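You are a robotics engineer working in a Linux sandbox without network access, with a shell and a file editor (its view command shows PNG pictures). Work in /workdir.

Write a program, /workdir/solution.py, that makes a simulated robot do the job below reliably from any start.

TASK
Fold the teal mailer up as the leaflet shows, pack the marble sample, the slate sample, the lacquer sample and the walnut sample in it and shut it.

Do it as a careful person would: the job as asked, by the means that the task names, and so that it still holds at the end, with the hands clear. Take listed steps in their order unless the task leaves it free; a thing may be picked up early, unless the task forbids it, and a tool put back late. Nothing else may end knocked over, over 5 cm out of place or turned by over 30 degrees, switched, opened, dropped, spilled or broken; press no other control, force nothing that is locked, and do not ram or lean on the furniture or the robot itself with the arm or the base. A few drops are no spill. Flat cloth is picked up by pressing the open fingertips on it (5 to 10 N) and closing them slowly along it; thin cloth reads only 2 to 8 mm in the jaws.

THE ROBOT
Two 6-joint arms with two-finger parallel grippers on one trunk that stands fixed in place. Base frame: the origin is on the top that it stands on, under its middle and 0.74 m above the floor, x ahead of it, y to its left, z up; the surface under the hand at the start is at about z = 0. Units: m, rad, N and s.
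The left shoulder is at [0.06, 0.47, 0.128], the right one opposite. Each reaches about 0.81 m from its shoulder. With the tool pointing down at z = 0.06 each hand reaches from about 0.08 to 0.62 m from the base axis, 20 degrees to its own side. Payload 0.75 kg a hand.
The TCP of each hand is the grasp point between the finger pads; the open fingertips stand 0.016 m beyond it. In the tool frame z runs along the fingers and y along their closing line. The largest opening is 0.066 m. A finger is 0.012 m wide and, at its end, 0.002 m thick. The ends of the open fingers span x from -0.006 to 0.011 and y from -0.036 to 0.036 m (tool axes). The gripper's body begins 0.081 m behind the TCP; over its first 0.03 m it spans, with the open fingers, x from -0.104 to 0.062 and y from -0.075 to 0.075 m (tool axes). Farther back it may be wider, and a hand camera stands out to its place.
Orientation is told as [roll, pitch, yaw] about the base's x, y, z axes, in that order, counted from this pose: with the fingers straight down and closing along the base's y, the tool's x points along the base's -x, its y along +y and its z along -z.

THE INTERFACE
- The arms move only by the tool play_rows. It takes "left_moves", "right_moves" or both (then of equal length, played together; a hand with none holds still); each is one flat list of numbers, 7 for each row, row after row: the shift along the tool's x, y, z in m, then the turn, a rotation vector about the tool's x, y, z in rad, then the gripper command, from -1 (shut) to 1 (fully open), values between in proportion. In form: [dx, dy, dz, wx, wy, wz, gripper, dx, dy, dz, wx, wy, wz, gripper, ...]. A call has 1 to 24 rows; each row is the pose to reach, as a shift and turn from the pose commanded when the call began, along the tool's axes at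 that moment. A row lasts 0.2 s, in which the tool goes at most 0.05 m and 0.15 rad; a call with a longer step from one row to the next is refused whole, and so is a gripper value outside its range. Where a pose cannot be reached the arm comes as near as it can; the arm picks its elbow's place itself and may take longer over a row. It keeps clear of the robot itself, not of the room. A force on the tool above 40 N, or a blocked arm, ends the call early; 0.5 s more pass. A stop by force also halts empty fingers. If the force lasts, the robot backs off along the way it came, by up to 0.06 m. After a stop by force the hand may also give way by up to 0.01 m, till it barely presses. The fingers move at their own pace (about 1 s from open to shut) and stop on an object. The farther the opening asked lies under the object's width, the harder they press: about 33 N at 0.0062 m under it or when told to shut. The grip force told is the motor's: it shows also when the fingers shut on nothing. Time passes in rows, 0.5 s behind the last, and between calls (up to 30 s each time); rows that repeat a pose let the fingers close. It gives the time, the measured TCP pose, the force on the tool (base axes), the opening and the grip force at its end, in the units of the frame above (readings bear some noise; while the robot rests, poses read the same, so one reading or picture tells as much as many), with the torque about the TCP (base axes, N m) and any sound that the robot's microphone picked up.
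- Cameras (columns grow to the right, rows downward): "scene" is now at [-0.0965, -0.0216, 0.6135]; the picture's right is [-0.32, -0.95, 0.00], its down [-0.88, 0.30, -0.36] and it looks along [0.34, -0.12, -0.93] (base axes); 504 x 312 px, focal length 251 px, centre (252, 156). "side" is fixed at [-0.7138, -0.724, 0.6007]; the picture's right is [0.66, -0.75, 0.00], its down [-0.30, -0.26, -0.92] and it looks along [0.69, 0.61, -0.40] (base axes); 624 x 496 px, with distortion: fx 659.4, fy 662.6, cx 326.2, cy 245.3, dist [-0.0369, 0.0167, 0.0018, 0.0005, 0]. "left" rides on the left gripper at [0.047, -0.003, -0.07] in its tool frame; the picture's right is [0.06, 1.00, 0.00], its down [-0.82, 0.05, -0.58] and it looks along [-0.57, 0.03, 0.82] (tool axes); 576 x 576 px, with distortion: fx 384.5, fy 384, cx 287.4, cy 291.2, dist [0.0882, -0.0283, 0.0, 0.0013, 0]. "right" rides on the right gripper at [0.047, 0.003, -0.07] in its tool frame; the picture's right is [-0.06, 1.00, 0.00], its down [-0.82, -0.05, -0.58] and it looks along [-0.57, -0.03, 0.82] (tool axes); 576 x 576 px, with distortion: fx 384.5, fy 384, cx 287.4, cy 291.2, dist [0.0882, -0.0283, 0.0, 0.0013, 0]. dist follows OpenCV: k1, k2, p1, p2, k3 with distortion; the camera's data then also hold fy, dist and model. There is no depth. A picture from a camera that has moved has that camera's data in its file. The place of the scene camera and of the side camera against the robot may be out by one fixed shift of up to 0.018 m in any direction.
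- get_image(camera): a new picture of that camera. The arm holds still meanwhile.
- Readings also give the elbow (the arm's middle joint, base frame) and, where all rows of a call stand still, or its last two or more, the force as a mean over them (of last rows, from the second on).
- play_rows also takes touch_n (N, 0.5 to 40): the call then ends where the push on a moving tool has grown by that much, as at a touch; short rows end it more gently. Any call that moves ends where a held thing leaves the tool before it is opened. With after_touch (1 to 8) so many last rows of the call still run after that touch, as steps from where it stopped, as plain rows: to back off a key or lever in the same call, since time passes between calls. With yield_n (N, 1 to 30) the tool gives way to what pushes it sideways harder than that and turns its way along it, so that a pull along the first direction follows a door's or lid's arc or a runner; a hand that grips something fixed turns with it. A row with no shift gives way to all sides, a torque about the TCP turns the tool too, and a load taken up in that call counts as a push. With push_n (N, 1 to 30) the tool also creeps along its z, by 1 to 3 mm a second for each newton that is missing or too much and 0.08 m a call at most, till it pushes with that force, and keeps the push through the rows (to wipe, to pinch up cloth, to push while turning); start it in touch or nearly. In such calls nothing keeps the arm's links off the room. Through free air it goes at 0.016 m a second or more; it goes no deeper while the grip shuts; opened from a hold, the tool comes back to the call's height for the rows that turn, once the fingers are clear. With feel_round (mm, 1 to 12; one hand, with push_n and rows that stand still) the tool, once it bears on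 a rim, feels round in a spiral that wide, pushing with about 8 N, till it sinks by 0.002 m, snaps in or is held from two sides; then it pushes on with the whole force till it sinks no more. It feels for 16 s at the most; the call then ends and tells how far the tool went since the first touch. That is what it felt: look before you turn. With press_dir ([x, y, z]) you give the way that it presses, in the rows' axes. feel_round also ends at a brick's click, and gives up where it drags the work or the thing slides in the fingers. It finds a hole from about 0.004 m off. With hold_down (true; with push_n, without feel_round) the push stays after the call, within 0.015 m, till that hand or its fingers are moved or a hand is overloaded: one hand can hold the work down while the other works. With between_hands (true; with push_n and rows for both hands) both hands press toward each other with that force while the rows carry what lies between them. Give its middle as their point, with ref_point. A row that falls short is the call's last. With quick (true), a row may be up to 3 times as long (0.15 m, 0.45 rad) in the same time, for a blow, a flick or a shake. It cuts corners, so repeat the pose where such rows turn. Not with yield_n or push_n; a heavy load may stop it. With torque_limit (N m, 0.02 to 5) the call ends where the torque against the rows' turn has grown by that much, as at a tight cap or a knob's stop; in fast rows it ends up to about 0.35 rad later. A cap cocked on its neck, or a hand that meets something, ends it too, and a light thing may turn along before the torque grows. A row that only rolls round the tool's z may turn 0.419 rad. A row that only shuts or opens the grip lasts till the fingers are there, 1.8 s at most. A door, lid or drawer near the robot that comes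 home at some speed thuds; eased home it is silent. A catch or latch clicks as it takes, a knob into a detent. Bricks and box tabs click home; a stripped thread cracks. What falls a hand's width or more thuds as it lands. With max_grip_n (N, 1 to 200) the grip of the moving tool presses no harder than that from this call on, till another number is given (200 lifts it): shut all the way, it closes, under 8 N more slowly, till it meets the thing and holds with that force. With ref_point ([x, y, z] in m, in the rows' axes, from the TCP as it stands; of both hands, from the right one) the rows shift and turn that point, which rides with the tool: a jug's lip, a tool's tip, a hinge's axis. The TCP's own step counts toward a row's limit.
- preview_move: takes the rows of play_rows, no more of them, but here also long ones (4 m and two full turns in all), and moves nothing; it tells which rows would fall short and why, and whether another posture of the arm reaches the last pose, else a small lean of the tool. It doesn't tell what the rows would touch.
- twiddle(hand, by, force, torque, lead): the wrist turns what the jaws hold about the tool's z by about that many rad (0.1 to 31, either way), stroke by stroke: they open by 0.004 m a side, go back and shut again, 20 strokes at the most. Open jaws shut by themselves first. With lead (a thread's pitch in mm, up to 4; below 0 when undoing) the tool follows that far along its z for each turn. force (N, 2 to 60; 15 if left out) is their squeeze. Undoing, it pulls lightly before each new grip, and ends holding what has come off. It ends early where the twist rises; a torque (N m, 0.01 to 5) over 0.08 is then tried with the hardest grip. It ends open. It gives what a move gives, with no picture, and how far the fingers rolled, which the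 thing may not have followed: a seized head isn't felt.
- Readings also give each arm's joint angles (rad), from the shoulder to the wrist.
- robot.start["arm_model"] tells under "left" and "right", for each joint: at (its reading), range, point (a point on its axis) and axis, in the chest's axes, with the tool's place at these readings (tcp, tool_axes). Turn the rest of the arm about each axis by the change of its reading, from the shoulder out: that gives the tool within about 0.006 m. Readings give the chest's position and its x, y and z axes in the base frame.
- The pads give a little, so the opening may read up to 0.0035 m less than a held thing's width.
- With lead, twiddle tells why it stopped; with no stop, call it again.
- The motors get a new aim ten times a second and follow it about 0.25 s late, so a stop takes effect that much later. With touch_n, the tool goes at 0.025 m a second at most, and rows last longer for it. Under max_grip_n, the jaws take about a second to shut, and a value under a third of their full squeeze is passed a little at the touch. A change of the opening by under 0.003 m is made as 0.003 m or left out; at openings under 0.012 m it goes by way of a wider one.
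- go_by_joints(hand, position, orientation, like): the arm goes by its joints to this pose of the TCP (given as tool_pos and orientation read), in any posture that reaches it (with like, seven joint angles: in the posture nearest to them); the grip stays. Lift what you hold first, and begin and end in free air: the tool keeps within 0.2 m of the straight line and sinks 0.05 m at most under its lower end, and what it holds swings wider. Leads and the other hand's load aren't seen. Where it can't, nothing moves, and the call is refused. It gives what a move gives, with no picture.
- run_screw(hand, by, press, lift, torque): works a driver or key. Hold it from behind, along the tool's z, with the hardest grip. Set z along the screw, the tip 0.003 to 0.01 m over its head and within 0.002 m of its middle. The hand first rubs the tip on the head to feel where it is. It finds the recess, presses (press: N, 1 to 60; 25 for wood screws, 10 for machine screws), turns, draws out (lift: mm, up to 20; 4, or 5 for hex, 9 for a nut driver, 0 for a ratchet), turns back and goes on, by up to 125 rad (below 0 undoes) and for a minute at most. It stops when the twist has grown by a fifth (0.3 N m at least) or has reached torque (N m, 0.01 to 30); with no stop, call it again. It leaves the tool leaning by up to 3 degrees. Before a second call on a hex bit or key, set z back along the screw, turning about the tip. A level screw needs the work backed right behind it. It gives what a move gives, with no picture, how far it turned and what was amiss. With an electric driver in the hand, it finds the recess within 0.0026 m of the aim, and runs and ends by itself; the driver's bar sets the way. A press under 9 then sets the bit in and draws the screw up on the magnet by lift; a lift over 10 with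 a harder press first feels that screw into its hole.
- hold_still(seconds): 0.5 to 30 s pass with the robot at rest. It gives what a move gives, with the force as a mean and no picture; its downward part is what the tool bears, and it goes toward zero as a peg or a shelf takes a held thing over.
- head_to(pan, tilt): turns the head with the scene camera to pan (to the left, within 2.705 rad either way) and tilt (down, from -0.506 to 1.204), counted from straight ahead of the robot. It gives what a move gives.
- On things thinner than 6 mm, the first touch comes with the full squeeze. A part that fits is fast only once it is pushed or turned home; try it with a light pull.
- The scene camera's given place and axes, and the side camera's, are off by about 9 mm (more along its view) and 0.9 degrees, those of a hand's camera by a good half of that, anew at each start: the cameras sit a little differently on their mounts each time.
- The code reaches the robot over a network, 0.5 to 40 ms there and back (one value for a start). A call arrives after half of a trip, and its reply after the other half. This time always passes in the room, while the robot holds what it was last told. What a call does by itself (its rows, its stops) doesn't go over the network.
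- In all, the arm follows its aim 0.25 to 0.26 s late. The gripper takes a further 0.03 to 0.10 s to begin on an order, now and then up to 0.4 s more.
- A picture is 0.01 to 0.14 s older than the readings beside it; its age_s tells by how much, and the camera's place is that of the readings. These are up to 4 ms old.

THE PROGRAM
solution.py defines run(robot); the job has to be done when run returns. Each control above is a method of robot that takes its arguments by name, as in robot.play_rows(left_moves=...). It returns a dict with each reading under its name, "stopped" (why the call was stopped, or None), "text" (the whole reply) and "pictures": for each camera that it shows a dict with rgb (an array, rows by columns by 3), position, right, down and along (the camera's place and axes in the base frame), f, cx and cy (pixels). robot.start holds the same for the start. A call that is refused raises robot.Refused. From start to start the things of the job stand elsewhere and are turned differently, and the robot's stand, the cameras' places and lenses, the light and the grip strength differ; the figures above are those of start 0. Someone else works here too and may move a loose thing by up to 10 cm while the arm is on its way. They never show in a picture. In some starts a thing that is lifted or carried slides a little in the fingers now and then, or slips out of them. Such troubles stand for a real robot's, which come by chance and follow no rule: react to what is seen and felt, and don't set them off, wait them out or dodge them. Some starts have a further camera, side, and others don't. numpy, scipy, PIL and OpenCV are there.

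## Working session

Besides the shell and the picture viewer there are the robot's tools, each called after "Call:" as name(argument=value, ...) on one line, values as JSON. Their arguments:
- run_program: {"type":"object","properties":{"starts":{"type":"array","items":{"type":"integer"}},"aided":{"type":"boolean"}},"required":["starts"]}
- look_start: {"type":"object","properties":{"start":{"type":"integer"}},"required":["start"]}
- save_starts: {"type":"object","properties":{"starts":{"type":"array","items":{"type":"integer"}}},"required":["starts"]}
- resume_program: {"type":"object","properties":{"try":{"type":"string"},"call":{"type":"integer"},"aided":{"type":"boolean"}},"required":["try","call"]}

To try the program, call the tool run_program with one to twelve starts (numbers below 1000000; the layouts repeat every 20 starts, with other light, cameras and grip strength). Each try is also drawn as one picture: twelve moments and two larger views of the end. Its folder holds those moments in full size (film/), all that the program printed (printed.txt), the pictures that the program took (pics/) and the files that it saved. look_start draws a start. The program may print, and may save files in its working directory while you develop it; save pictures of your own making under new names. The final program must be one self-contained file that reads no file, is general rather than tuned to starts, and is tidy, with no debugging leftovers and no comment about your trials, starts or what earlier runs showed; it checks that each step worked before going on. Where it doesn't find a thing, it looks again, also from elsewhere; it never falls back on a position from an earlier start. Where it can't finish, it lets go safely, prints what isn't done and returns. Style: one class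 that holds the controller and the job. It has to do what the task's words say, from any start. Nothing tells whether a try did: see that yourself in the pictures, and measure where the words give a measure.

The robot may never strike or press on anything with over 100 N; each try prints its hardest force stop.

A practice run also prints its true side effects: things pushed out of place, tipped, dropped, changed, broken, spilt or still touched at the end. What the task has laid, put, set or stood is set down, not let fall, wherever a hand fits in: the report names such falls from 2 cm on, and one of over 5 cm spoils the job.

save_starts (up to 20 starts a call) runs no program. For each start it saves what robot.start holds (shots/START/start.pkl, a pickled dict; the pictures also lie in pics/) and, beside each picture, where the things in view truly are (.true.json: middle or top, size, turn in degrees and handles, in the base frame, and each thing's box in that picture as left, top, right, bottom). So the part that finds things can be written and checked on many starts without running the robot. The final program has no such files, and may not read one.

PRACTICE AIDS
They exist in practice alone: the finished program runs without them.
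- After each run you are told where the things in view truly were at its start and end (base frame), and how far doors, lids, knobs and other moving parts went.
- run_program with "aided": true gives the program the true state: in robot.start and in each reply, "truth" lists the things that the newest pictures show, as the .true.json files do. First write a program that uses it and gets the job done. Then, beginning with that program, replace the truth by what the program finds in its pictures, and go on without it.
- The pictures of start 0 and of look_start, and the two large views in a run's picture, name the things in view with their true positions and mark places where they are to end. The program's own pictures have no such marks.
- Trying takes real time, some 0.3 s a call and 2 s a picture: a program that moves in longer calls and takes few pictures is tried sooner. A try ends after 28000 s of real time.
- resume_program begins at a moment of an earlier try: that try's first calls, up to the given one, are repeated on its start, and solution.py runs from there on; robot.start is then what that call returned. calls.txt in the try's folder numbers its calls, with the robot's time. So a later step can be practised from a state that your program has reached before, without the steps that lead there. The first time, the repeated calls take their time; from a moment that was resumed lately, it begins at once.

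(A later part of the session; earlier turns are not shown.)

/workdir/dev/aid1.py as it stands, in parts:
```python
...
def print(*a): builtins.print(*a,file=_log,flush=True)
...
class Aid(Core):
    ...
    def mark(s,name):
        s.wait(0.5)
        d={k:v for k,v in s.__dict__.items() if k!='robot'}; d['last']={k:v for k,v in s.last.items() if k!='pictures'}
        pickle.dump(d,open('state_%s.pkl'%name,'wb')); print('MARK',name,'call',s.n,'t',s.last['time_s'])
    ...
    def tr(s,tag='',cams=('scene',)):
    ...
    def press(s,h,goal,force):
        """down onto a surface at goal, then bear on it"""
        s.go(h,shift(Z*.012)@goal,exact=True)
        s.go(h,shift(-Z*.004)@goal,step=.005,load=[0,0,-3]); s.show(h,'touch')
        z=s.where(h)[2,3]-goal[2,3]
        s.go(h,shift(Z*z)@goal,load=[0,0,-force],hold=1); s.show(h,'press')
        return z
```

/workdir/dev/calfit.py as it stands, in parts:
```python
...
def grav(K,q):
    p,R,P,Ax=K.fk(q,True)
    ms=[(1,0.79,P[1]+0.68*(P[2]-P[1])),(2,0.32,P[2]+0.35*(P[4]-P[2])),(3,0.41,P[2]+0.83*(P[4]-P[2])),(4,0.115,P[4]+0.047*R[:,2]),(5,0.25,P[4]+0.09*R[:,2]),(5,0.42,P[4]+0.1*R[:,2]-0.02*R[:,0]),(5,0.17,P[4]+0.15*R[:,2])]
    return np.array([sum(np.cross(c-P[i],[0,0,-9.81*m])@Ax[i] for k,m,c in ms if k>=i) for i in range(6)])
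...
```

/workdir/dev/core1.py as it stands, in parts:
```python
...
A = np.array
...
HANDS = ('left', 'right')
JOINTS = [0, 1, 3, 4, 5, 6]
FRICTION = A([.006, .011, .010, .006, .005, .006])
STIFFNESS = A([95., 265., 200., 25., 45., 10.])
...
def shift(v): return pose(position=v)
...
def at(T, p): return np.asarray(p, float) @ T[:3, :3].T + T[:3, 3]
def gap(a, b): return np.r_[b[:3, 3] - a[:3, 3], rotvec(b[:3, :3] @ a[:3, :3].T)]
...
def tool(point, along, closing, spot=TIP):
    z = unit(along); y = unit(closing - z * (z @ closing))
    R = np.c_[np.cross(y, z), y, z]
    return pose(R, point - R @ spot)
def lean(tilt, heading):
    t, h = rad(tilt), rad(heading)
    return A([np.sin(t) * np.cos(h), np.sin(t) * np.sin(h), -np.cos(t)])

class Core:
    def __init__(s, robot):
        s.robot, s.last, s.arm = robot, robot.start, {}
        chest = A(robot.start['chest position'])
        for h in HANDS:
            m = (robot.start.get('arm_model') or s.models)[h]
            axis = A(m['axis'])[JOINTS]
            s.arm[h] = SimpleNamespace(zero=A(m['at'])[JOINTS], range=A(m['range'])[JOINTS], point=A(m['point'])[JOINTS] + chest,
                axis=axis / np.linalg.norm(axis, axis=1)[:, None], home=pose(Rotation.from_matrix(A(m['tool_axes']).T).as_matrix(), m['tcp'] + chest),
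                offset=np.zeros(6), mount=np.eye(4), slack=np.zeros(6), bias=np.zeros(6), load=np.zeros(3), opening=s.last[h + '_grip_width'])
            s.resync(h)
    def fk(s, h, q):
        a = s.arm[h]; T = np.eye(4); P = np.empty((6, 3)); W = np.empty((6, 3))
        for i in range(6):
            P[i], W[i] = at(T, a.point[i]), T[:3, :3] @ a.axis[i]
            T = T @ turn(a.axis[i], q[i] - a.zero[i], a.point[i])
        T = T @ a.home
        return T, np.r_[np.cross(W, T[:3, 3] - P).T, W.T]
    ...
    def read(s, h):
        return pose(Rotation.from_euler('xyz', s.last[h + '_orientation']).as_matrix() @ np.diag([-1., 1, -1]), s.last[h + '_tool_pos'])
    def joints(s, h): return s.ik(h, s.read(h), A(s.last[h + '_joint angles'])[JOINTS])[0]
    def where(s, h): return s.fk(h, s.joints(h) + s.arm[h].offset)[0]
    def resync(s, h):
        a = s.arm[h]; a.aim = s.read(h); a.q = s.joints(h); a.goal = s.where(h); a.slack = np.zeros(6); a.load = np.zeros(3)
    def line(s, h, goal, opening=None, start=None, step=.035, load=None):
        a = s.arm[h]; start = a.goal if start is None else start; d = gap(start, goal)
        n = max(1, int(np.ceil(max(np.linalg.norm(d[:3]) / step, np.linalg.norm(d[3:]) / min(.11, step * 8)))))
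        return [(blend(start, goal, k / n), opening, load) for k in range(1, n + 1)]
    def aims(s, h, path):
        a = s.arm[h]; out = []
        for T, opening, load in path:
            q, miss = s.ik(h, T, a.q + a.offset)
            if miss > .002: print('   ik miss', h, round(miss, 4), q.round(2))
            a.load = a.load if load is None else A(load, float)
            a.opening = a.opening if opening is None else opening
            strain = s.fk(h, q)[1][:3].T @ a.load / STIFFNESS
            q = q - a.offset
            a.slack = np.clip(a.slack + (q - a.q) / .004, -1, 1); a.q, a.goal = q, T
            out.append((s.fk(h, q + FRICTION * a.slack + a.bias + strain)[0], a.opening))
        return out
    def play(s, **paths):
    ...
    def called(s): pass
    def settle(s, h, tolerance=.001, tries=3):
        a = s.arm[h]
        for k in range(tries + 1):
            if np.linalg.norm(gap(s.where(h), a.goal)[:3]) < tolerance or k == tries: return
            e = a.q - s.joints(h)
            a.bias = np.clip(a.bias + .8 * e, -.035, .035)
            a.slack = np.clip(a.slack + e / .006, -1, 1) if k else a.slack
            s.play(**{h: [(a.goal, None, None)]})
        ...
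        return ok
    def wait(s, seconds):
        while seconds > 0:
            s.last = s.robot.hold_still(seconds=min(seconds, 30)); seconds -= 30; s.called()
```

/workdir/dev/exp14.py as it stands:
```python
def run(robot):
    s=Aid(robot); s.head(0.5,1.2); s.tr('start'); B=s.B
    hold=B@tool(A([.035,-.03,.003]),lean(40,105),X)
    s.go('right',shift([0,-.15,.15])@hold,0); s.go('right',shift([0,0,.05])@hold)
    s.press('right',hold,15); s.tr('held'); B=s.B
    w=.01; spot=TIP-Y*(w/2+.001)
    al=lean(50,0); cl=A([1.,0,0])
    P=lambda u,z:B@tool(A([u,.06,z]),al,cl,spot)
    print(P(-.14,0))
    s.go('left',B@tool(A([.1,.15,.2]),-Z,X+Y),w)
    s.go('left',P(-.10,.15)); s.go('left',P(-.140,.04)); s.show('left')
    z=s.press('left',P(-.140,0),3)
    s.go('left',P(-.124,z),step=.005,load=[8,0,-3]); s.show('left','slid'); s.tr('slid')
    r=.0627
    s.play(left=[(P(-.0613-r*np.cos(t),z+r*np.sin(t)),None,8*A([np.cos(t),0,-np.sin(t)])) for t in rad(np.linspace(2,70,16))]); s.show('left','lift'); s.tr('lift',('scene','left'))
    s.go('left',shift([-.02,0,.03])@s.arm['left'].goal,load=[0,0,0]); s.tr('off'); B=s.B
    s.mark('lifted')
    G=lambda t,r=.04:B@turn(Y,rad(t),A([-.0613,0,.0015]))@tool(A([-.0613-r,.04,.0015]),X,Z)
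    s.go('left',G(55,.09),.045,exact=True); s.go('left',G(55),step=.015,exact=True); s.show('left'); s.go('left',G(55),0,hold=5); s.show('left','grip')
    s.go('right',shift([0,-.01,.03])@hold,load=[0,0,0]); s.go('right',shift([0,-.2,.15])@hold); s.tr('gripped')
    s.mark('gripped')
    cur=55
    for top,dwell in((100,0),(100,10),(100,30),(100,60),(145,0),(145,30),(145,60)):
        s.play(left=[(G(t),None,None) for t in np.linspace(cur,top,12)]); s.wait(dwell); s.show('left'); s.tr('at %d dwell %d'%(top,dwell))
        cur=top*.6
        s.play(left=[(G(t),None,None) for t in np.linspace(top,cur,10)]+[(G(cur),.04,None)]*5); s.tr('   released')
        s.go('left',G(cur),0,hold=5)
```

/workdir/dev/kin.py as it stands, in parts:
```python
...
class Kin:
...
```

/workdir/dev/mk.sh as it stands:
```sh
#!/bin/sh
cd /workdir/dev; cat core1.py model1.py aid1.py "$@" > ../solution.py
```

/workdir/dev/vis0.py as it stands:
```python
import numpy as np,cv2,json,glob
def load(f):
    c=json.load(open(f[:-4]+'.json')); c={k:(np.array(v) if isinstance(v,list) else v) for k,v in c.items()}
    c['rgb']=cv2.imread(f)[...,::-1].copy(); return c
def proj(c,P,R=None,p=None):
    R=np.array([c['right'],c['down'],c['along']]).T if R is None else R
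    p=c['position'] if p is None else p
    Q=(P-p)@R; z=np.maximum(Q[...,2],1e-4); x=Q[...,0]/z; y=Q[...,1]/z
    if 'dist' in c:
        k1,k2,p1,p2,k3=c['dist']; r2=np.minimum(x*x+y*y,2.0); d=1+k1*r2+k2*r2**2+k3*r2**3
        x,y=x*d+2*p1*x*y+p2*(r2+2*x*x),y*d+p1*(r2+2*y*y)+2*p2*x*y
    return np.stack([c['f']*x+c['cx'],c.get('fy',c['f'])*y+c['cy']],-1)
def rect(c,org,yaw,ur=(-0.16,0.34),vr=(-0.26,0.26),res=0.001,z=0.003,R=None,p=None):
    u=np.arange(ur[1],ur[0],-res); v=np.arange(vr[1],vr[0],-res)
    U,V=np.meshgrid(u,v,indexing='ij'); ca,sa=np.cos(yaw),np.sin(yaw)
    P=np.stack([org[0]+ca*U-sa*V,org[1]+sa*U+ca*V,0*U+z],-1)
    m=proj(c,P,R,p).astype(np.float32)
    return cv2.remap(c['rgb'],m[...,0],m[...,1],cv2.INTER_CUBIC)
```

Call:
run_program(starts=[0], aided=true)

```text
start 0: the program ran to its end; ended at 302 s after 82 calls; force stops 0; side effects: none; picture: runs/015_start0/film.png
truly, at the start (base frame, m): teal mailer middle [0.125, 0.146, 0.002], turned -92.0 degrees; marble sample middle [0.141, -0.23, 0.014], turned 179.0 degrees; teal mailer inside top [0.129, 0.146, 0.003], turned -92.0 degrees; slate sample middle [0.056, -0.318, 0.014], turned 179.0 degrees; lacquer sample middle [0.063, -0.225, 0.014], turned 173.0 degrees; walnut sample middle [0.134, -0.324, 0.014], turned 173.0 degrees; fingertip towel middle [0.454, 0.679, 0.019], its own corners [[0.475, 0.755, 0.003], [0.546, 0.674, 0.003], [0.334, 0.617, 0.003], [0.465, 0.736, 0.029]], 33% lying open; teal mailer left lid wing middle [0.315, 0.249, 0.002], turned to 0.0 degrees (shut 90.0, open 0.0); blue pyjama top middle [0.324, -0.4, 0.029], its own corners (two of the hem, then the upper outer ends) [[0.372, -0.42, 0.002], [0.306, -0.414, 0.001], [0.238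, -0.42, 0.001], [0.389, -0.362, 0.001]], the middle of its top edge [0.269, -0.385, 0.022], 20% lying open; fingertip towel middle [0.28, 0.71, 0.023], its own corners [[0.336, 0.695, 0.003], [0.292, 0.608, 0.003], [0.227, 0.621, 0.003], [0.358, 0.745, 0.003]], 27% lying open; teal mailer left back ear middle [0.222, 0.265, 0.002], turned to 0.0 degrees (shut 90.0, open 0.0); teal mailer left inner wall middle [0.133, 0.345, 0.002], turned to 0.0 degrees (shut 90.0, open 0.0); teal mailer left wall top middle [0.132, 0.311, 0.002], turned to 0.0 degrees (shut 90.0, open 0.0); sample board middle [0.098, -0.274, 0.005], turned 176.0 degrees; teal mailer left outer wall middle [0.13, 0.276, 0.002], turned to 0.0 degrees (shut 90.0, open 0.0); teal mailer tuck flap middle [0.397, 0.135, 0.002], turned to -0.0 degrees (shut 90.0, open 0.0)
truly, at the end (base frame, m): teal mailer middle [0.129, 0.142, 0.002], turned -94.0 degrees; marble sample middle [0.141, -0.23, 0.014], turned 179.0 degrees; teal mailer inside top [0.133, 0.141, 0.003], turned -94.0 degrees; slate sample middle [0.056, -0.318, 0.014], turned 179.0 degrees; lacquer sample middle [0.063, -0.225, 0.014], turned 173.0 degrees; walnut sample middle [0.134, -0.324, 0.014], turned 173.0 degrees; teal mailer front wall middle [0.036, 0.149, 0.002], turned to 0.0 degrees (shut 90.0, open 0.0); teal mailer left front ear middle [0.046, 0.271, 0.002], turned to 0.0 degrees (shut 90.0, open 0.0); teal mailer left outer wall middle [0.138, 0.271, 0.002], turned to 0.0 degrees (shut 90.0, open 0.0); teal mailer left wall top middle [0.141, 0.306, 0.002], turned to 0.0 degrees (shut 90.0, open 0.0); teal mailer back wall middle [0.222, 0.135, 0.002], turned to 0.0 degrees (shut 90.0, open 0.0); teal mailer right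 front ear middle [0.028, 0.027, 0.002], turned to 0.0 degrees (shut 90.0, open 0.0); teal mailer right inner wall middle [0.114, -0.057, 0.002], turned to -0.0 degrees (shut 90.0, open 0.0); teal mailer left inner wall middle [0.144, 0.34, 0.002], turned to 0.0 degrees (shut 90.0, open 0.0); teal mailer right outer wall middle [0.119, 0.012, 0.002], turned to 0.0 degrees (shut 90.0, open 0.0); teal mailer left back ear middle [0.229, 0.257, 0.002], turned to 0.0 degrees (shut 90.0, open 0.0)
truly, parts that move: teal mailer left lid wing turns from 90 (shut) to 0 (open) degrees: 0 at the start, 0 to 0 on the way, 0 at the end; teal mailer left back ear turns from 90 (shut) to 0 (open) degrees: 0 at the start, 0 to 0 on the way, 0 at the end; teal mailer left inner wall turns from 90 (shut) to 0 (open) degrees: 0 at the start, 0 to 0 on the way, 0 at the end; teal mailer left wall top turns from 90 (shut) to 0 (open) degrees: 0 at the start, 0 to 0 on the way, 0 at the end; teal mailer left outer wall turns from 90 (shut) to 0 (open) degrees: 0 at the start, 0 to 0.1 on the way, 0 at the end; teal mailer tuck flap turns from 90 (shut) to 0 (open) degrees: -0 at the start, -0 to -0 on the way, -0 at the end; teal mailer right inner wall turns from 90 (shut) to 0 (open) degrees: 0 at the start, 0 to 0 on the way, -0 at the end; teal mailer right wall top turns from 90 (shut) to 0 (open) degrees: 0 at the start, 0 to 0 on the way, -0 at the end
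```

```bash
cd /workdir; cut -c1-220 runs/015_start0/log.txt | grep -v '^ *\[' | head -70
```

```text
TR start t 1.6 [0.125, 0.146, 0.002] -2.4 tilt 0 {}
touch r tip [ 35.  -28.7   4.6] err [0.1 1.2 5.5] [ 0.5 -0.4  0.1] F [-1.4, -5.0, 7.3] w 0.0 q [1.28 0.61 1.6  0.85 0.41 2.19]
press r tip [ 34.5 -31.8   4.3] err [-0.4 -1.6  0. ] [-0.5 -0.9  0.9] F [0.7, 6.3, 8.6] w 0.0 q [1.28 0.6  1.59 0.83 0.42 2.21]
TR held t 12.5 [0.125, 0.145, 0.002] -2.3 tilt 0 {}
 l tip [-129.6   64.6   38. ] err [ 6.4  4.2 -7.1] [ 1.3 -1.9  0.1] F [2.9, 2.2, 2.6] w 0.0102 q [ 2.3   0.28  2.09 -0.61  1.44  0.98]
touch l tip [-137.    60.3    4.1] err [-0.9  0.6  3.5] [-0.4 -0.2 -0.7] F [-2.6, 2.7, 20.0] w 0.0084 q [ 2.3   0.4   2.11 -0.62  1.34  1.06]
press l tip [-136.7   60.4    4.8] err [-0.6  0.7  0.7] [-0.4 -0.3 -0.6] F [-2.8, -2.6, 1.0] w 0.0099 q [ 2.3   0.39  2.11 -0.62  1.34  1.05]
slid l tip [-117.1   63.5    5.3] err [3.1 3.3 1.1] [ 0.6 -0.6 -0.2] F [-9.6, -0.8, -1.2] w 0.0108 q [ 2.27  0.37  2.15 -0.65  1.32  1.05]
TR slid t 25.3 [0.128, 0.144, 0.002] -3.5 tilt 0 {}
lift l tip [-81.4  63.7  58.3] err [ 2.3  4.1 -4.6] [0.3 0.8 1.1] F [-3.7, -3.4, -1.4] w 0.0102 q [ 2.16  0.15  2.21 -0.69  1.39  0.89]
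TR lift t 29.1 [0.13, 0.144, 0.002] -4.4 tilt 0 {}
TR off t 30.0 [0.13, 0.144, 0.002] -4.4 tilt 0 {}
MARK lifted call 28 t 31.0
 l tip [-83.8  39.7  34.2] err [ 0.5 -0.2  0.1] [-0.3  0.1  0.3] F [-0.7, -3.5, -2.6] w 0.0453 q [ 2.02  0.11  2.23 -0.6   1.14  0.72]
grip l tip [-84.1  40.2  35. ] err [0.3 0.3 0.9] [-0.4  0.3  0.4] F [-1.5, -4.2, -1.2] w 0.0 q [ 2.02  0.11  2.23 -0.6   1.14  0.72]
TR gripped t 42.4 [0.129, 0.142, 0.002] -4.3 tilt 0 {}
MARK gripped call 40 t 43.4
 l tip [-53.1  38.9  46.5] err [-0.1 -3.3  5.7] [-1.1 -0.6 -0.5] F [-2.0, 3.4, -0.2] w 0.0 q [ 1.38 -0.02  2.22  0.23  1.   -0.41]
TR at 100 dwell 0 t 46.3 [0.129, 0.142, 0.002] -4.3 tilt 0 {}
TR    released t 50.7 [0.129, 0.142, 0.002] -4.3 tilt 0 {}
 l tip [-53.1  37.3  47.7] err [-0.1 -4.7  7. ] [-1.4 -0.1 -0.4] F [-0.5, 3.0, -0.2] w 0.0 q [ 1.38 -0.02  2.22  0.23  1.   -0.41]
TR at 100 dwell 10 t 66.3 [0.129, 0.142, 0.002] -4.3 tilt 0 {}
TR    released t 70.7 [0.129, 0.142, 0.002] -4.3 tilt 0 {}
 l tip [-52.   36.2  47.5] err [ 1.  -5.9  6.8] [-1.5  0.  -0.1] F [-0.3, 1.1, 0.9] w 0.0 q [ 1.38 -0.02  2.22  0.23  1.   -0.41]
TR at 100 dwell 30 t 106.2 [0.129, 0.142, 0.002] -4.3 tilt 0 {}
TR    released t 110.4 [0.129, 0.142, 0.002] -4.3 tilt 0 {}
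 l tip [-51.9  36.2  46.6] err [ 1.1 -6.   5.9] [-1.4 -0.2  0. ] F [-0.1, 0.7, -0.7] w 0.0 q [ 1.38 -0.02  2.22  0.23  1.   -0.41]
TR at 100 dwell 60 t 176.6 [0.129, 0.142, 0.002] -4.3 tilt 0 {}
TR    released t 180.8 [0.129, 0.142, 0.002] -4.3 tilt 0 {}
 l tip [-21.7  36.6  30.7] err [ 5.3 -5.9  6.8] [-1.9 -1.4  0.5] F [-2.1, 3.3, 0.9] w 0.0 q [ 0.94  0.43  2.    0.7   1.48 -1.08]
TR at 145 dwell 0 t 186.1 [0.129, 0.142, 0.002] -4.3 tilt 0 {}
TR    released t 190.3 [0.129, 0.142, 0.002] -4.3 tilt 0 {}
 l tip [-21.2  33.8  30. ] err [ 5.7 -8.6  6.1] [-2.4 -1.3  0.5] F [-0.9, -0.1, 1.1] w 0.0 q [ 0.94  0.43  2.    0.7   1.48 -1.08]
TR at 145 dwell 30 t 225.8 [0.129, 0.142, 0.002] -4.3 tilt 0 {}
TR    released t 230.0 [0.129, 0.142, 0.002] -4.3 tilt 0 {}
 l tip [-20.2  33.5  29.4] err [ 6.7 -9.   5.5] [-2.3 -1.2  0.6] F [-0.4, 0.2, 1.0] w 0.0 q [ 0.94  0.43  2.    0.7   1.48 -1.08]
TR at 145 dwell 60 t 296.0 [0.129, 0.142, 0.002] -4.3 tilt 0 {}
TR    released t 300.2 [0.129, 0.142, 0.002] -4.3 tilt 0 {}
```

```bash
cd /workdir/dev; cat > exp16.py <<'EOF'
def run(robot):
    s=Aid(robot); rng=np.random.default_rng(0); D=[]
    global FRICTION
    FRICTION=FRICTION*0
    for h in HANDS: s.arm[h].offset*=0; s.resync(h)
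    posts=[{'left':tool(A([.2,.25,.08]),-Z,X),'right':tool(A([.2,-.1,.1]),lean(20,90),-X)},
           {'left':tool(A([.25,.1,.09]),lean(40,-90),X),'right':tool(A([.25,-.3,.12]),-Z,Y)},
           {'left':tool(A([.25,.35,.12]),lean(40,0),Y),'right':tool(A([.2,.13,.09]),lean(40,90),-X)}]
    for P in posts:
        s.play(**{h:s.line(h,shift(Z*.1)@s.arm[h].goal,0) for h in HANDS})
        s.play(**{h:s.line(h,P[h]) for h in HANDS})
        q0={h:s.arm[h].q.copy() for h in HANDS}; d={h:np.zeros(6) for h in HANDS}
        for k in range(36):
            for h in HANDS: D.append((h,s.arm[h].q.copy(),s.joints(h),s.last['time_s'],s.last[h+'_wrist_force']))
            if k%12==11: s.wait(4); continue
            for h in HANDS: d[h]=np.clip(d[h]+rng.choice([-1,1],6)*rng.choice([.004,.012,.03,.05],6),-.05,.05)
            s.play(**{h:s.line(h,s.fk(h,q0[h]+d[h])[0],step=.02) for h in HANDS})
    pickle.dump((D,robot.start['arm_model']),open('trk.pkl','wb'))
EOF
./mk.sh exp16.py; python fake.py | head -3 | cut -c1-200
```

```text
   ik miss right 0.028 [ 0.62 -0.03  0.9   0.    2.2   0.62]
```

Call:
run_program(starts=[0,9])

```text
start 0: the program ran to its end; ended at 141 s after 114 calls; force stops 0; side effects: none; picture: runs/016_start0/film.png
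truly, at the start (base frame, m): teal mailer middle [0.125, 0.146, 0.002], turned -92.0 degrees; marble sample middle [0.141, -0.23, 0.014], turned 179.0 degrees; teal mailer inside top [0.129, 0.146, 0.003], turned -92.0 degrees; slate sample middle [0.056, -0.318, 0.014], turned 179.0 degrees; lacquer sample middle [0.063, -0.225, 0.014], turned 173.0 degrees; walnut sample middle [0.134, -0.324, 0.014], turned 173.0 degrees; fingertip towel middle [0.454, 0.679, 0.019], its own corners [[0.475, 0.755, 0.003], [0.546, 0.674, 0.003], [0.334, 0.617, 0.003], [0.465, 0.736, 0.029]], 33% lying open; teal mailer left lid wing middle [0.315, 0.249, 0.002], turned to 0.0 degrees (shut 90.0, open 0.0); blue pyjama top middle [0.324, -0.4, 0.029], its own corners (two of the hem, then the upper outer ends) [[0.372, -0.42, 0.002], [0.306, -0.414, 0.001], [0.238, -0.42, 0.001], [0.389, -0.362, 0.001]], the middle of its top edge [0.269, -0.385, 0.022], 20% lying open; fingertip towel middle [0.28, 0.71, 0.023], its own corners [[0.336, 0.695, 0.003], [0.292, 0.608, 0.003], [0.227, 0.621, 0.003], [0.358, 0.745, 0.003]], 27% lying open; teal mailer left back ear middle [0.222, 0.265, 0.002], turned to 0.0 degrees (shut 90.0, open 0.0); teal mailer left inner wall middle [0.133, 0.345, 0.002], turned to 0.0 degrees (shut 90.0, open 0.0); teal mailer left wall top middle [0.132, 0.311, 0.002], turned to 0.0 degrees (shut 90.0, open 0.0); sample board middle [0.098, -0.274, 0.005], turned 176.0 degrees; teal mailer left outer wall middle [0.13, 0.276, 0.002], turned to 0.0 degrees (shut 90.0, open 0.0); teal mailer tuck flap middle [0.397, 0.135, 0.002], turned to -0.0 degrees (shut 90.0, open 0.0)
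truly, at the end (base frame, m): teal mailer middle [0.125, 0.146, 0.002], turned -92.0 degrees; marble sample middle [0.141, -0.23, 0.014], turned 179.0 degrees; teal mailer inside top [0.129, 0.146, 0.003], turned -92.0 degrees; slate sample middle [0.056, -0.318, 0.014], turned 179.0 degrees; lacquer sample middle [0.063, -0.225, 0.014], turned 173.0 degrees; walnut sample middle [0.134, -0.324, 0.014], turned 173.0 degrees; teal mailer back wall middle [0.218, 0.142, 0.002], turned to -0.0 degrees (shut 90.0, open 0.0); teal mailer right back ear middle [0.211, 0.02, 0.002], turned to 0.0 degrees (shut 90.0, open 0.0); teal mailer lid middle [0.309, 0.139, 0.002], turned to -0.0 degrees (shut 90.0, open 0.0); teal mailer left back ear middle [0.222, 0.265, 0.002], turned to 0.0 degrees (shut 90.0, open 0.0); teal mailer left inner wall middle [0.133, 0.345, 0.002], turned to 0.0 degrees (shut 90.0, open 0.0); teal mailer right outer wall middle [0.119, 0.016, 0.002], turned to 0.0 degrees (shut 90.0, open 0.0); teal mailer right lid wing middle [0.306, 0.028, 0.002], turned to 0.0 degrees (shut 90.0, open 0.0); teal mailer left wall top middle [0.132, 0.311, 0.002], turned to 0.0 degrees (shut 90.0, open 0.0); teal mailer left lid wing middle [0.315, 0.249, 0.002], turned to 0.0 degrees (shut 90.0, open 0.0); teal mailer right wall top middle [0.118, -0.018, 0.002], turned to 0.0 degrees (shut 90.0, open 0.0)
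truly, parts that move: teal mailer left lid wing turns from 90 (shut) to 0 (open) degrees: 0 at the start, 0 to 0 on the way, 0 at the end; teal mailer left back ear turns from 90 (shut) to 0 (open) degrees: 0 at the start, 0 to 0 on the way, 0 at the end; teal mailer left inner wall turns from 90 (shut) to 0 (open) degrees: 0 at the start, 0 to 0 on the way, 0 at the end; teal mailer left wall top turns from 90 (shut) to 0 (open) degrees: 0 at the start, 0 to 0 on the way, 0 at the end; teal mailer left outer wall turns from 90 (shut) to 0 (open) degrees: 0 at the start, 0 to 0 on the way, 0 at the end; teal mailer tuck flap turns from 90 (shut) to 0 (open) degrees: -0 at the start, -0 to -0 on the way, -0 at the end; teal mailer back wall turns from 90 (shut) to 0 (open) degrees: -0 at the start, -0 to -0 on the way, -0 at the end; teal mailer right inner wall turns from 90 (shut) to 0 (open) degrees: 0 at the start, 0 to 0 on the way, 0 at the end

start 9: the program ran to its end; ended at 141 s after 114 calls; force stops 0; side effects: none; picture: runs/016_start9/film.png
truly, at the start (base frame, m): teal mailer middle [0.108, 0.172, 0.002], turned -79.0 degrees; marble sample middle [0.089, -0.131, 0.014], turned -77.0 degrees; teal mailer inside top [0.112, 0.173, 0.003], turned -79.0 degrees; slate sample middle [0.195, -0.192, 0.014], turned -77.0 degrees; lacquer sample middle [0.102, -0.208, 0.014], turned -83.0 degrees; walnut sample middle [0.182, -0.116, 0.014], turned -83.0 degrees; teal mailer right lid wing middle [0.312, 0.099, 0.002], turned to 0.0 degrees (shut 90.0, open 0.0); teal mailer lid middle [0.289, 0.208, 0.002], turned to -0.0 degrees (shut 90.0, open 0.0); teal mailer right back ear middle [0.222, 0.07, 0.002], turned to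 0.0 degrees (shut 90.0, open 0.0); mailer leaflet middle [0.55, 0.104, 0.133], turned -99.0 degrees; teal mailer tuck flap middle [0.376, 0.224, 0.002], turned to -0.0 degrees (shut 90.0, open 0.0); teal mailer back wall middle [0.2, 0.19, 0.002], turned to -0.0 degrees (shut 90.0, open 0.0); blue pyjama top middle [0.324, -0.4, 0.029], its own corners (two of the hem, then the upper outer ends) [[0.372, -0.42, 0.002], [0.306, -0.414, 0.001], [0.238, -0.42, 0.001], [0.389, -0.362, 0.001]], the middle of its top edge [0.269, -0.385, 0.022], 20% lying open; teal mailer right outer wall middle [0.134, 0.044, 0.002], turned to 0.0 degrees (shut 90.0, open 0.0); teal mailer right wall top middle [0.14, 0.01, 0.002], turned to 0.0 degrees (shut 90.0, open 0.0); teal mailer left lid wing middle [0.269, 0.316, 0.002], turned to 0.0 degrees (shut 90.0, open 0.0)
truly, at the end (base frame, m): teal mailer middle [0.108, 0.172, 0.002], turned -79.0 degrees; marble sample middle [0.089, -0.131, 0.014], turned -77.0 degrees; teal mailer inside top [0.112, 0.173, 0.003], turned -79.0 degrees; slate sample middle [0.195, -0.192, 0.014], turned -77.0 degrees; lacquer sample middle [0.102, -0.208, 0.014], turned -83.0 degrees; walnut sample middle [0.182, -0.116, 0.014], turned -83.0 degrees; teal mailer right back ear middle [0.222, 0.07, 0.002], turned to 0.0 degrees (shut 90.0, open 0.0); teal mailer back wall middle [0.2, 0.19, 0.002], turned to -0.0 degrees (shut 90.0, open 0.0); teal mailer left lid wing middle [0.269, 0.316, 0.002], turned to 0.0 degrees (shut 90.0, open 0.0); teal mailer left back ear middle [0.175, 0.31, 0.002], turned to 0.0 degrees (shut 90.0, open 0.0); teal mailer right outer wall middle [0.134, 0.044, 0.002], turned to 0.0 degrees (shut 90.0, open 0.0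); teal mailer right lid wing middle [0.312, 0.099, 0.002], turned to 0.0 degrees (shut 90.0, open 0.0); teal mailer lid middle [0.289, 0.208, 0.002], turned to -0.0 degrees (shut 90.0, open 0.0); teal mailer right wall top middle [0.14, 0.01, 0.002], turned to 0.0 degrees (shut 90.0, open 0.0); teal mailer right inner wall middle [0.147, -0.023, 0.002], turned to 0.0 degrees (shut 90.0, open 0.0); teal mailer left wall top middle [0.077, 0.334, 0.002], turned to 0.0 degrees (shut 90.0, open 0.0)
truly, parts that move: teal mailer right lid wing turns from 90 (shut) to 0 (open) degrees: 0 at the start, 0 to 0 on the way, 0 at the end; teal mailer lid turns from 90 (shut) to 0 (open) degrees: -0 at the start, -0 to -0 on the way, -0 at the end; teal mailer right back ear turns from 90 (shut) to 0 (open) degrees: 0 at the start, 0 to 0 on the way, 0 at the end; teal mailer tuck flap turns from 90 (shut) to 0 (open) degrees: -0 at the start, -0 to -0 on the way, -0 at the end; teal mailer back wall turns from 90 (shut) to 0 (open) degrees: -0 at the start, -0 to -0 on the way, -0 at the end; teal mailer right outer wall turns from 90 (shut) to 0 (open) degrees: 0 at the start, 0 to 0 on the way, 0 at the end; teal mailer right wall top turns from 90 (shut) to 0 (open) degrees: 0 at the start, 0 to 0 on the way, 0 at the end; teal mailer left lid wing turns from 90 (shut) to 0 (open) degrees: 0 at the start, 0 to 0 on the way, 0 at the end
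```

```bash
cd /workdir/dev; cat > trk3.py <<'EOF'
import pickle,numpy as np,cv2
np.set_printoptions(precision=1,suppress=True,linewidth=220)
im=np.full((4*230,6*260,3),255,np.uint8)
for a,st in enumerate((0,9)):
  D,am=pickle.load(open(f'../runs/016_start{st}/trk.pkl','rb'))
  for b,h in enumerate(('left','right')):
    R=[d for d in D if d[0]==h]; C=np.array([d[1] for d in R]); M=np.array([d[2] for d in R])
    for p in range(3):
        c,m=C[36*p:36*p+36],M[36*p:36*p+36]; e=(c-m)[1:]*1000; dm=np.diff(m,axis=0)*1000
        up=np.array([np.median(e[dm[:,i]>6,i]) for i in range(6)]); dn=np.array([np.median(e[dm[:,i]<-6,i]) for i in range(6)])
        print(st,h[0],p,'mid',(up+dn)/2,'half',(up-dn)/2,'creep',np.abs(dm[[11,23]]).max(0))
        for i in range(6):
            ox,oy=260*i+130,230*(2*a+b)+115
            cv2.line(im,(ox-120,oy),(ox+120,oy),(200,200,200));cv2.line(im,(ox,oy-110),(ox,oy+110),(200,200,200))
            for x,y in zip(dm[:,i],e[:,i]): cv2.circle(im,(int(ox+x*2.2),int(oy-y*3.2)),2,[(255,0,0),(0,160,0),(0,0,255)][p],-1)
cv2.imwrite('../pics/trk.png',im)
EOF
python trk3.py
```

```text
0 l 0 mid [ -4.6  -4.   -5.4  19.4  -0.9 -13.1] half [4.4 8.8 9.6 1.7 0.2 4.6] creep [1.7 1.5 3.3 0.9 3.5 2.2]
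0 l 1 mid [  0.1  -5.   -3.6  27.1   4.6 -11.8] half [6.  9.1 8.5 0.  2.9 4.2] creep [1.7 1.1 3.1 2.2 1.  3.1]
0 l 2 mid [ -5.8  -0.2  -8.7  15.3  -5.  -16.1] half [5.5 2.7 8.1 3.1 0.9 1.7] creep [0.4 2.6 2.8 1.5 1.  2.7]
0 r 0 mid [-1.2 -6.6  0.1 12.5 -2.9 -6.9] half [ 6.  10.4  7.6  1.8  3.5  3.9] creep [1.9 1.3 1.4 2.1 4.1 2.2]
0 r 1 mid [-2.2 -1.1 -3.4  1.2  1.9 -2.7] half [4.5 7.1 8.3 3.  0.5 4.3] creep [1.8 2.5 1.5 1.8 0.4 2.6]
0 r 2 mid [ -0.8 -14.2   3.7  18.7  -8.  -10.3] half [ 3.3 14.2  8.1 -0.4  2.9  5.5] creep [0.6 2.7 2.7 3.1 0.7 2.2]
9 l 0 mid [-1.9  5.1 -1.1  3.7  3.  -4.8] half [4.  5.9 7.6 2.3 1.7 3.8] creep [1.1 0.6 1.5 2.2 2.5 1.9]
9 l 1 mid [ 0.3  5.8 -4.2  3.9 -0.9  3.2] half [ 5.4  8.5  8.  -2.5  1.2 -0.5] creep [2.2 0.8 3.6 1.7 2.6 0.7]
9 l 2 mid [-3.9 11.  -6.1  1.9 -1.1 -7.8] half [ 6.2  4.4  9.2  1.8  1.5 -1. ] creep [0.8 2.6 3.5 0.6 0.9 4.2]
9 r 0 mid [-1.3 -3.6 -0.7 12.4  0.4 -5.3] half [ 4.7 10.5  4.8  0.7  1.7  5.3] creep [1.4 0.9 2.4 1.9 0.5 1.7]
9 r 1 mid [ 1.   2.1 -4.9 -0.2  5.1  0.2] half [1.  6.4 7.3 2.5 1.2 2.9] creep [0.7 2.1 2.7 1.  2.  1.2]
9 r 2 mid [ -1.2 -10.7   0.9  18.1  -5.   -7.1] half [ 2.2 13.5  7.5  1.5  1.8  2.4] creep [0.4 2.4 2.9 1.8 4.4 3.8]
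```

View /workdir/pics/trk.png

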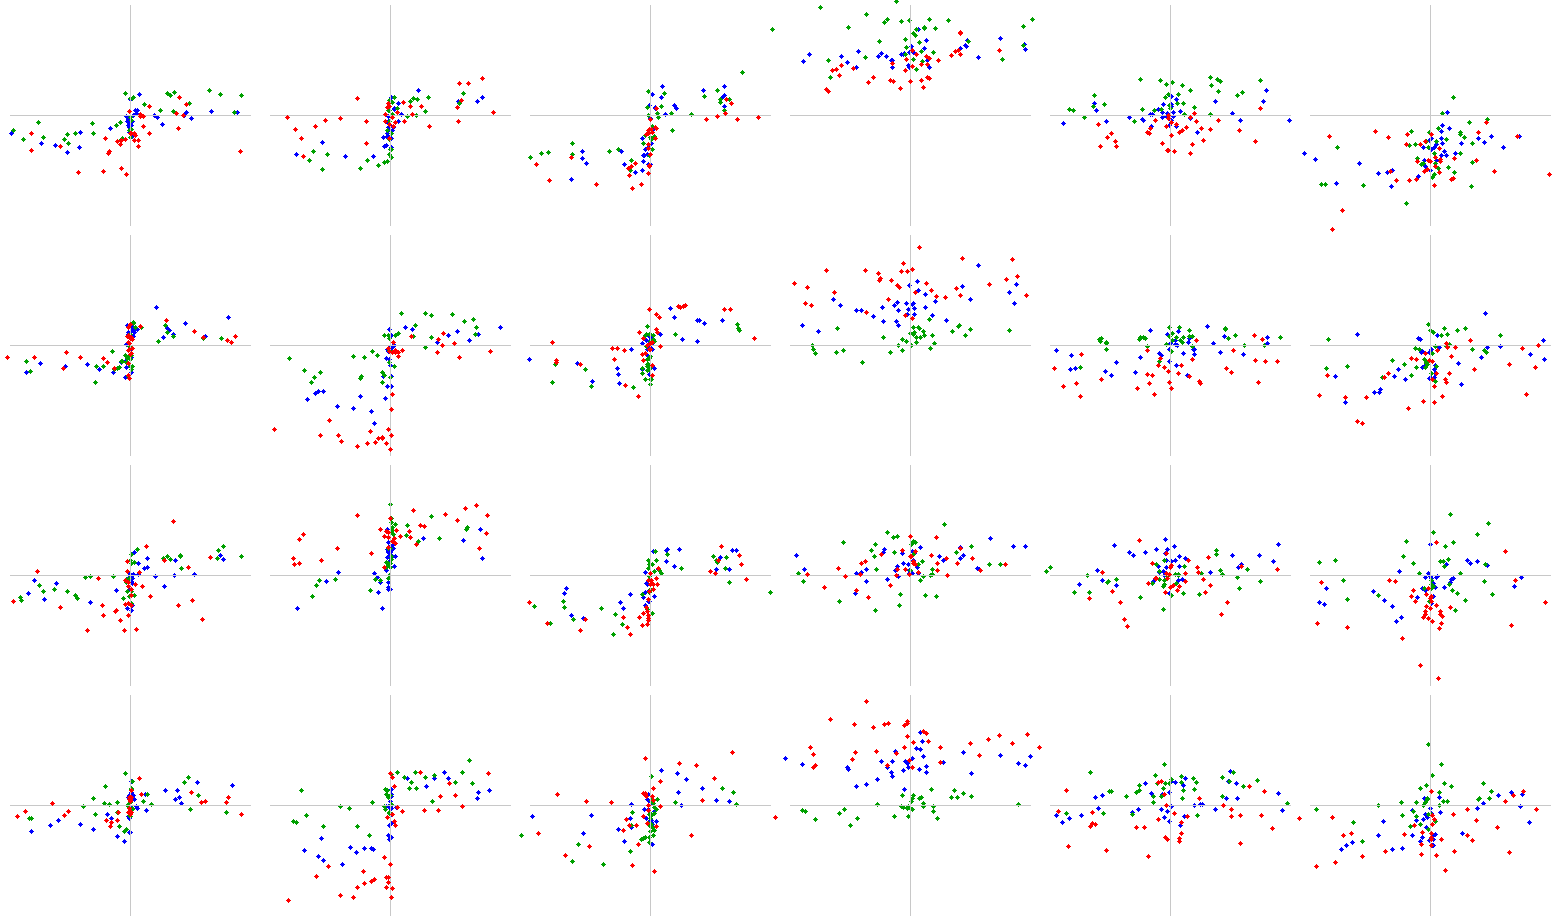

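```bash
cd /workdir/dev; cat > trk4.py <<'EOF'
exec(open('calfit.py').read().split("for f in(")[0])
np.set_printoptions(precision=1,suppress=True,linewidth=220)
for st in(0,9):
  D,am=pickle.load(open(f'../runs/016_start{st}/trk.pkl','rb'))
  for h in('left','right'):
    K=Kin(am[h],np.array([0,0,.128]))
    R=[d for d in D if d[0]==h]; C=np.array([d[1] for d in R]); M=np.array([d[2] for d in R]); G=np.array([grav(K,q) for q in M])
    e=(C-M)[1:]*1000; dm=np.diff(M,axis=0)*1000; G=G[1:]; ok=np.arange(1,108)%36>0
    out=[]
    for i in range(6):
        k=ok&(abs(dm[:,i])>4); s=np.sign(dm[k,i]); g=G[k,i]
        A=np.c_[s*0+1,g,s,s*abs(g),dm[k,i]/30]; x=np.linalg.solve(A.T@A+np.diag([.01,.01,.01,.3,.01]),A.T@e[k,i])
        out.append('%s %.1f'%(x,(e[k,i]-A@x).std()))
    print(st,h[0],' | '.join(out))
    if st==0 and h=='right':
        for k in range(72,90): print(e[k],dm[k])
EOF
python trk4.py
```

```text
0 l [-3.4  0.   4.8  0.  -0.2] 4.0 | [ 0.9 -1.3  0.1  1.4  2.5] 3.4 | [25.  -8.   0.3  2.3 -0.5] 3.4 | [ 20.3 -10.4  -0.7   2.9   1.4] 4.5 | [-3.4 51.5 -0.5  0.4  3.3] 4.1 | [-12.6  31.7   2.2  -0.3   1.7] 6.7
0 r [-0.9  0.   6.3  0.  -1.4] 2.3 | [ 7.3 -2.4  3.2  1.3 -0.7] 2.9 | [-29.1   6.8  14.5  -1.5  -1. ] 4.1 | [  5.3 -61.4   1.1  -2.9   0.9] 4.7 | [  2.7 -17.3   0.7   0.2   1.1] 3.6 | [-5.9 39.4  1.9  0.1  2. ] 6.3
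[  4.2 -32.7  -1.8  14.7  -5.1   0.4] [ 29.2   0.2 -11.8  16.3  49.    7.6]
[ -1.  -30.3  -5.4  23.1  -8.8  -7.7] [  1.3  -6.4 -42.3 -20.4   3.7  20.1]
[ -2.4 -29.1  -6.5  15.2  -4.3  -5. ] [-28.7  -5.2   1.   11.9  -4.4   1.3]
[ -7.3 -30.7  -3.   22.8 -11.9 -24.5] [ -7.  -10.4  -3.5  -3.7 -42.4 -30.5]
[ -7.2  -2.3  11.9  19.3 -10.7 -16.4] [-30.1  21.6  15.2   7.6 -31.2 -38.2]
[  5.5  -3.8  -1.2  20.7 -15.5 -17.5] [ -0.8  31.5 -16.9 -13.4  -7.2  -2.8]
[-10.3  -3.4  -0.1  27.   -6.3 -19.9] [-0.1  3.7 -1.1 23.7 -5.1 -9.7]
[-5.7  2.7  2.1 19.   1.6 -6.2] [-0.7  9.9 47.7 36.  42.1 36.3]
[  7.7   0.9  -1.4  16.6 -13.6  -9.6] [ 16.6   1.8  -0.4   2.4 -14.8 -46.5]
[ -3.9  -1.6  -4.7  19.1  -9.4 -10.9] [-22.4   2.5 -42.7 -52.6  -8.2   1.3]
[  0.4  -1.1  12.2   9.2 -12.2  -4.6] [-0.3 -0.5 13.1 -2.1 -9.2 -6.3]
[  0.9  -2.2   9.4   8.2 -11.8  -2.5] [-0.5  1.1  2.7  1.  -0.4 -2.1]
[ -3.1 -15.4  -4.4  15.4  -5.1  -1.8] [  0.    1.2 -16.2  22.8  43.3   3.2]
[  0.9 -28.1  11.9  23.2  -6.3 -15.4] [ 46.    0.8  13.7 -37.9   5.2  43.7]
[  2.8 -28.8   4.8  26.8  -4.6 -16.5] [ 48.1  -3.4   3.   46.4  10.3 -29. ]
[  1.9 -26.4 -16.   17.5   1.5  -4.1] [  0.9 -52.4  -5.2  21.2  11.9  -8.4]
[ -1.6  -0.2  -1.1  12.2 -12.1  -8.8] [ -0.6  23.8 -14.9 -44.7  13.7   8.7]
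[  2.9  -1.7   2.   16.6 -10.8  -1. ] [ -0.5   5.5  -3.  -34.3 -31.3  42.2]
9 l [-2.   0.   4.7  0.  -0.3] 5.3 | [13.3 -1.9  0.8  1.3  2. ] 3.9 | [ 9.1 -3.4 -2.7  3.2 -2.2] 3.4 | [ 2.8 -0.5  0.  -0.1  1.9] 5.3 | [-0.5  5.5 -0.7 -4.   2.8] 5.1 | [-3.6 94.7  2.2  0.7  0.2] 8.1
9 r [-0.3  0.   3.2  0.  -0.3] 3.2 | [ 9.5 -2.3  1.   1.4  0.9] 3.5 | [-11.5   2.3  -0.6   1.8  -0.9] 5.9 | [  3.6 -74.7   1.   -4.   -0.1] 4.7 | [  6.1 -17.8  -0.   -1.1   1.6] 4.6 | [-4.5 50.8  0.9 -0.3  3.2] 6.2
```

```bash
cd /workdir/dev; python - <<'EOF'
s=open('core1.py').read()
s=s.replace("FRICTION = A([.006, .011, .010, .006, .005, .006])","FRICTION = A([.0045, .026, .008, 0., 0., .002])")
s=s.replace("bias=np.zeros(6),","trim=np.zeros(6), lags=[],")
s=s.replace("a.slack = np.zeros(6); a.load","a.slack = np.zeros(6); a.trim = np.zeros(6); a.load")
a=s.index("            strain = s.fk"); b=s.index("        return out")
s=s[:a]+'''            J = s.fk(h, q)[1]; strain = J[:3].T @ a.load / STIFFNESS
            q = q - a.offset
            a.trim *= np.exp(-abs(q - a.q) / .03)
            a.slack = np.clip(a.slack + (q - a.q) / .004, -1, 1); a.q, a.goal = q, T
            a.drag = FRICTION * a.slack
            a.drag[1] *= max(.15, np.hypot(*(at(T, -.2 * Z) - a.point[1])[:2]) - .05)
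            weight = A([w * (np.exp(-((q - p) ** 2) @ [1, 6, 3, 3, 2, .3] / .8) + .02) for p, w, _ in a.lags]).reshape(-1, 6)
            bias = (weight * A([r for _, _, r in a.lags]).reshape(-1, 6)).sum(0) / (weight.sum(0) + .3)
            a.lead = a.drag + bias + a.trim + strain
            out.append((s.fk(h, q + a.lead)[0], a.opening))
'''+s[b:]
a=s.index("    def settle"); b=s.index("    def wait")
s=s[:a]+'''    def learn(s, h, before):
        a = s.arm[h]; q = s.joints(h); lag = a.q + a.lead - q - a.drag
        moved = (abs(q - before) > .004) & ((q - before) * a.slack > 0) | (FRICTION == 0)
        if abs(lag).max() < .06: a.lags = a.lags[-60:] + [(q, moved * 1., lag)]
    def settle(s, h, tolerance=.0012, tries=3):
        a = s.arm[h]
        for k in range(tries):
            if np.linalg.norm(gap(s.where(h), a.goal)[:3]) < tolerance: return
            e = a.q - s.joints(h); back = (e * a.slack < 0) & (abs(e) > .002) & (FRICTION > 0)
            a.slack = np.where(back, np.sign(e), a.slack)
            a.trim = np.where(back, 0, a.trim + np.where((e * a.slack > 0) | (FRICTION == 0), .8 * e, 0))
            s.play(**{h: [(a.goal, None, None)]})
    def go(s, h, goal, opening=None, step=.035, exact=False, load=None, hold=0):
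        p = s.line(h, goal, opening, step=step, load=load); before = s.joints(h)
        ok = s.play(**{h: p + p[-1:] * hold})
        if ok and exact is not None and not s.arm[h].load.any(): s.learn(h, before)
        if ok and exact: s.settle(h)
        return ok
'''+s[b:]
open('core1.py','w').write(s)
s=open('aid1.py').read()
s=s.replace("s.go(h,shift(-Z*.004)@goal,step=.005,load=[0,0,-3])","s.go(h,shift(-Z*.001)@goal,step=.005,load=[0,0,-6])")
open('aid1.py','w').write(s)
s=open('exp14.py').read()
s=s.replace("z=s.press('left',P(-.140,0),3)","z=s.press('left',P(-.140,0),7)").replace("load=[8,0,-3]","load=[9,0,-7]")
s=s.replace("    s.mark('lifted')","    if s.ang.get('front wall',0)<15: return\n    s.mark('lifted')").replace("s.tr('off')","s.tr('off',('scene','left'))")
open('exp14.py','w').write(s)
EOF
./mk.sh exp14.py; python fake.py | head -3 | cut -c1-200
```

```text
TR start t 0.0 [0.125, 0.146, 0.002] -2.4 tilt 0 {}
touch r tip [ 32.1 -38.  -12.8] err [ -3.   -7.5 -14.3] [-1.9  0.1  0.8] F [-1.3, -0.2, 0.4] w 0.066 q [1.29 0.61 1.59 0.84 0.42 2.2 ]
press r tip [ 28.7 -50.  -45.9] err [ -6.6 -18.8 -32.6] [-4.5  0.3  1.7] F [-1.3, -0.2, 0.4] w 0.066 q [1.29 0.63 1.6  0.89 0.4  2.14]
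```

Call:
run_program(starts=[0], aided=true)

```text
start 0: the program ran to its end; ended at 29 s after 27 calls; force stops 0; side effects: mailer is still touched; picture: runs/017_start0/film.png
truly, at the start (base frame, m): teal mailer middle [0.125, 0.146, 0.002], turned -92.0 degrees; marble sample middle [0.141, -0.23, 0.014], turned 179.0 degrees; teal mailer inside top [0.129, 0.146, 0.003], turned -92.0 degrees; slate sample middle [0.056, -0.318, 0.014], turned 179.0 degrees; lacquer sample middle [0.063, -0.225, 0.014], turned 173.0 degrees; walnut sample middle [0.134, -0.324, 0.014], turned 173.0 degrees; fingertip towel middle [0.454, 0.679, 0.019], its own corners [[0.475, 0.755, 0.003], [0.546, 0.674, 0.003], [0.334, 0.617, 0.003], [0.465, 0.736, 0.029]], 33% lying open; teal mailer left lid wing middle [0.315, 0.249, 0.002], turned to 0.0 degrees (shut 90.0, open 0.0); blue pyjama top middle [0.324, -0.4, 0.029], its own corners (two of the hem, then the upper outer ends) [[0.372, -0.42, 0.002], [0.306, -0.414, 0.001], [0.238, -0.42, 0.001], [0.389, -0.362, 0.001]], the middle of its top edge [0.269, -0.385, 0.022], 20% lying open; fingertip towel middle [0.28, 0.71, 0.023], its own corners [[0.336, 0.695, 0.003], [0.292, 0.608, 0.003], [0.227, 0.621, 0.003], [0.358, 0.745, 0.003]], 27% lying open; teal mailer left back ear middle [0.222, 0.265, 0.002], turned to 0.0 degrees (shut 90.0, open 0.0); teal mailer left inner wall middle [0.133, 0.345, 0.002], turned to 0.0 degrees (shut 90.0, open 0.0); teal mailer left wall top middle [0.132, 0.311, 0.002], turned to 0.0 degrees (shut 90.0, open 0.0); sample board middle [0.098, -0.274, 0.005], turned 176.0 degrees; teal mailer left outer wall middle [0.13, 0.276, 0.002], turned to 0.0 degrees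 (shut 90.0, open 0.0); teal mailer tuck flap middle [0.397, 0.135, 0.002], turned to -0.0 degrees (shut 90.0, open 0.0)
truly, at the end (base frame, m): teal mailer middle [0.129, 0.149, 0.002], turned -94.0 degrees; marble sample middle [0.141, -0.23, 0.014], turned 179.0 degrees; teal mailer inside top [0.133, 0.149, 0.003], turned -94.0 degrees; slate sample middle [0.056, -0.318, 0.014], turned 179.0 degrees; lacquer sample middle [0.063, -0.225, 0.014], turned 173.0 degrees; walnut sample middle [0.134, -0.324, 0.014], turned 173.0 degrees; teal mailer back wall middle [0.222, 0.142, 0.002], turned to 0.0 degrees (shut 90.0, open 0.0); teal mailer right outer wall middle [0.119, 0.019, 0.002], turned to 0.0 degrees (shut 90.0, open 0.0); teal mailer right back ear middle [0.211, 0.02, 0.002], turned to 0.0 degrees (shut 90.0, open 0.0); teal mailer front wall middle [0.036, 0.156, 0.002], turned to -0.0 degrees (shut 90.0, open 0.0); teal mailer right wall top middle [0.117, -0.015, 0.002], turned to -0.0 degrees (shut 90.0, open 0.0); teal mailer left front ear middle [0.047, 0.278, 0.002], turned to 0.1 degrees (shut 90.0, open 0.0); teal mailer right front ear middle [0.028, 0.034, 0.002], turned to 0.0 degrees (shut 90.0, open 0.0); teal mailer lid middle [0.313, 0.135, 0.002], turned to -0.0 degrees (shut 90.0, open 0.0); teal mailer right inner wall middle [0.114, -0.05, 0.002], turned to -0.0 degrees (shut 90.0, open 0.0); teal mailer right lid wing middle [0.306, 0.025, 0.002], turned to 0.0 degrees (shut 90.0, open 0.0)
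truly, parts that move: teal mailer left lid wing turns from 90 (shut) to 0 (open) degrees: 0 at the start, 0 to 0 on the way, 0 at the end; teal mailer left back ear turns from 90 (shut) to 0 (open) degrees: 0 at the start, 0 to 0 on the way, 0 at the end; teal mailer left inner wall turns from 90 (shut) to 0 (open) degrees: 0 at the start, 0 to 0 on the way, 0 at the end; teal mailer left wall top turns from 90 (shut) to 0 (open) degrees: 0 at the start, 0 to 0 on the way, 0 at the end; teal mailer left outer wall turns from 90 (shut) to 0 (open) degrees: 0 at the start, 0 to 0.3 on the way, 0.3 at the end; teal mailer tuck flap turns from 90 (shut) to 0 (open) degrees: -0 at the start, -0 to -0 on the way, -0 at the end; teal mailer right inner wall turns from 90 (shut) to 0 (open) degrees: 0 at the start, 0 to 0 on the way, -0 at the end; teal mailer right wall top turns from 90 (shut) to 0 (open) degrees: 0 at the start, 0 to 0 on the way, -0 at the end
```

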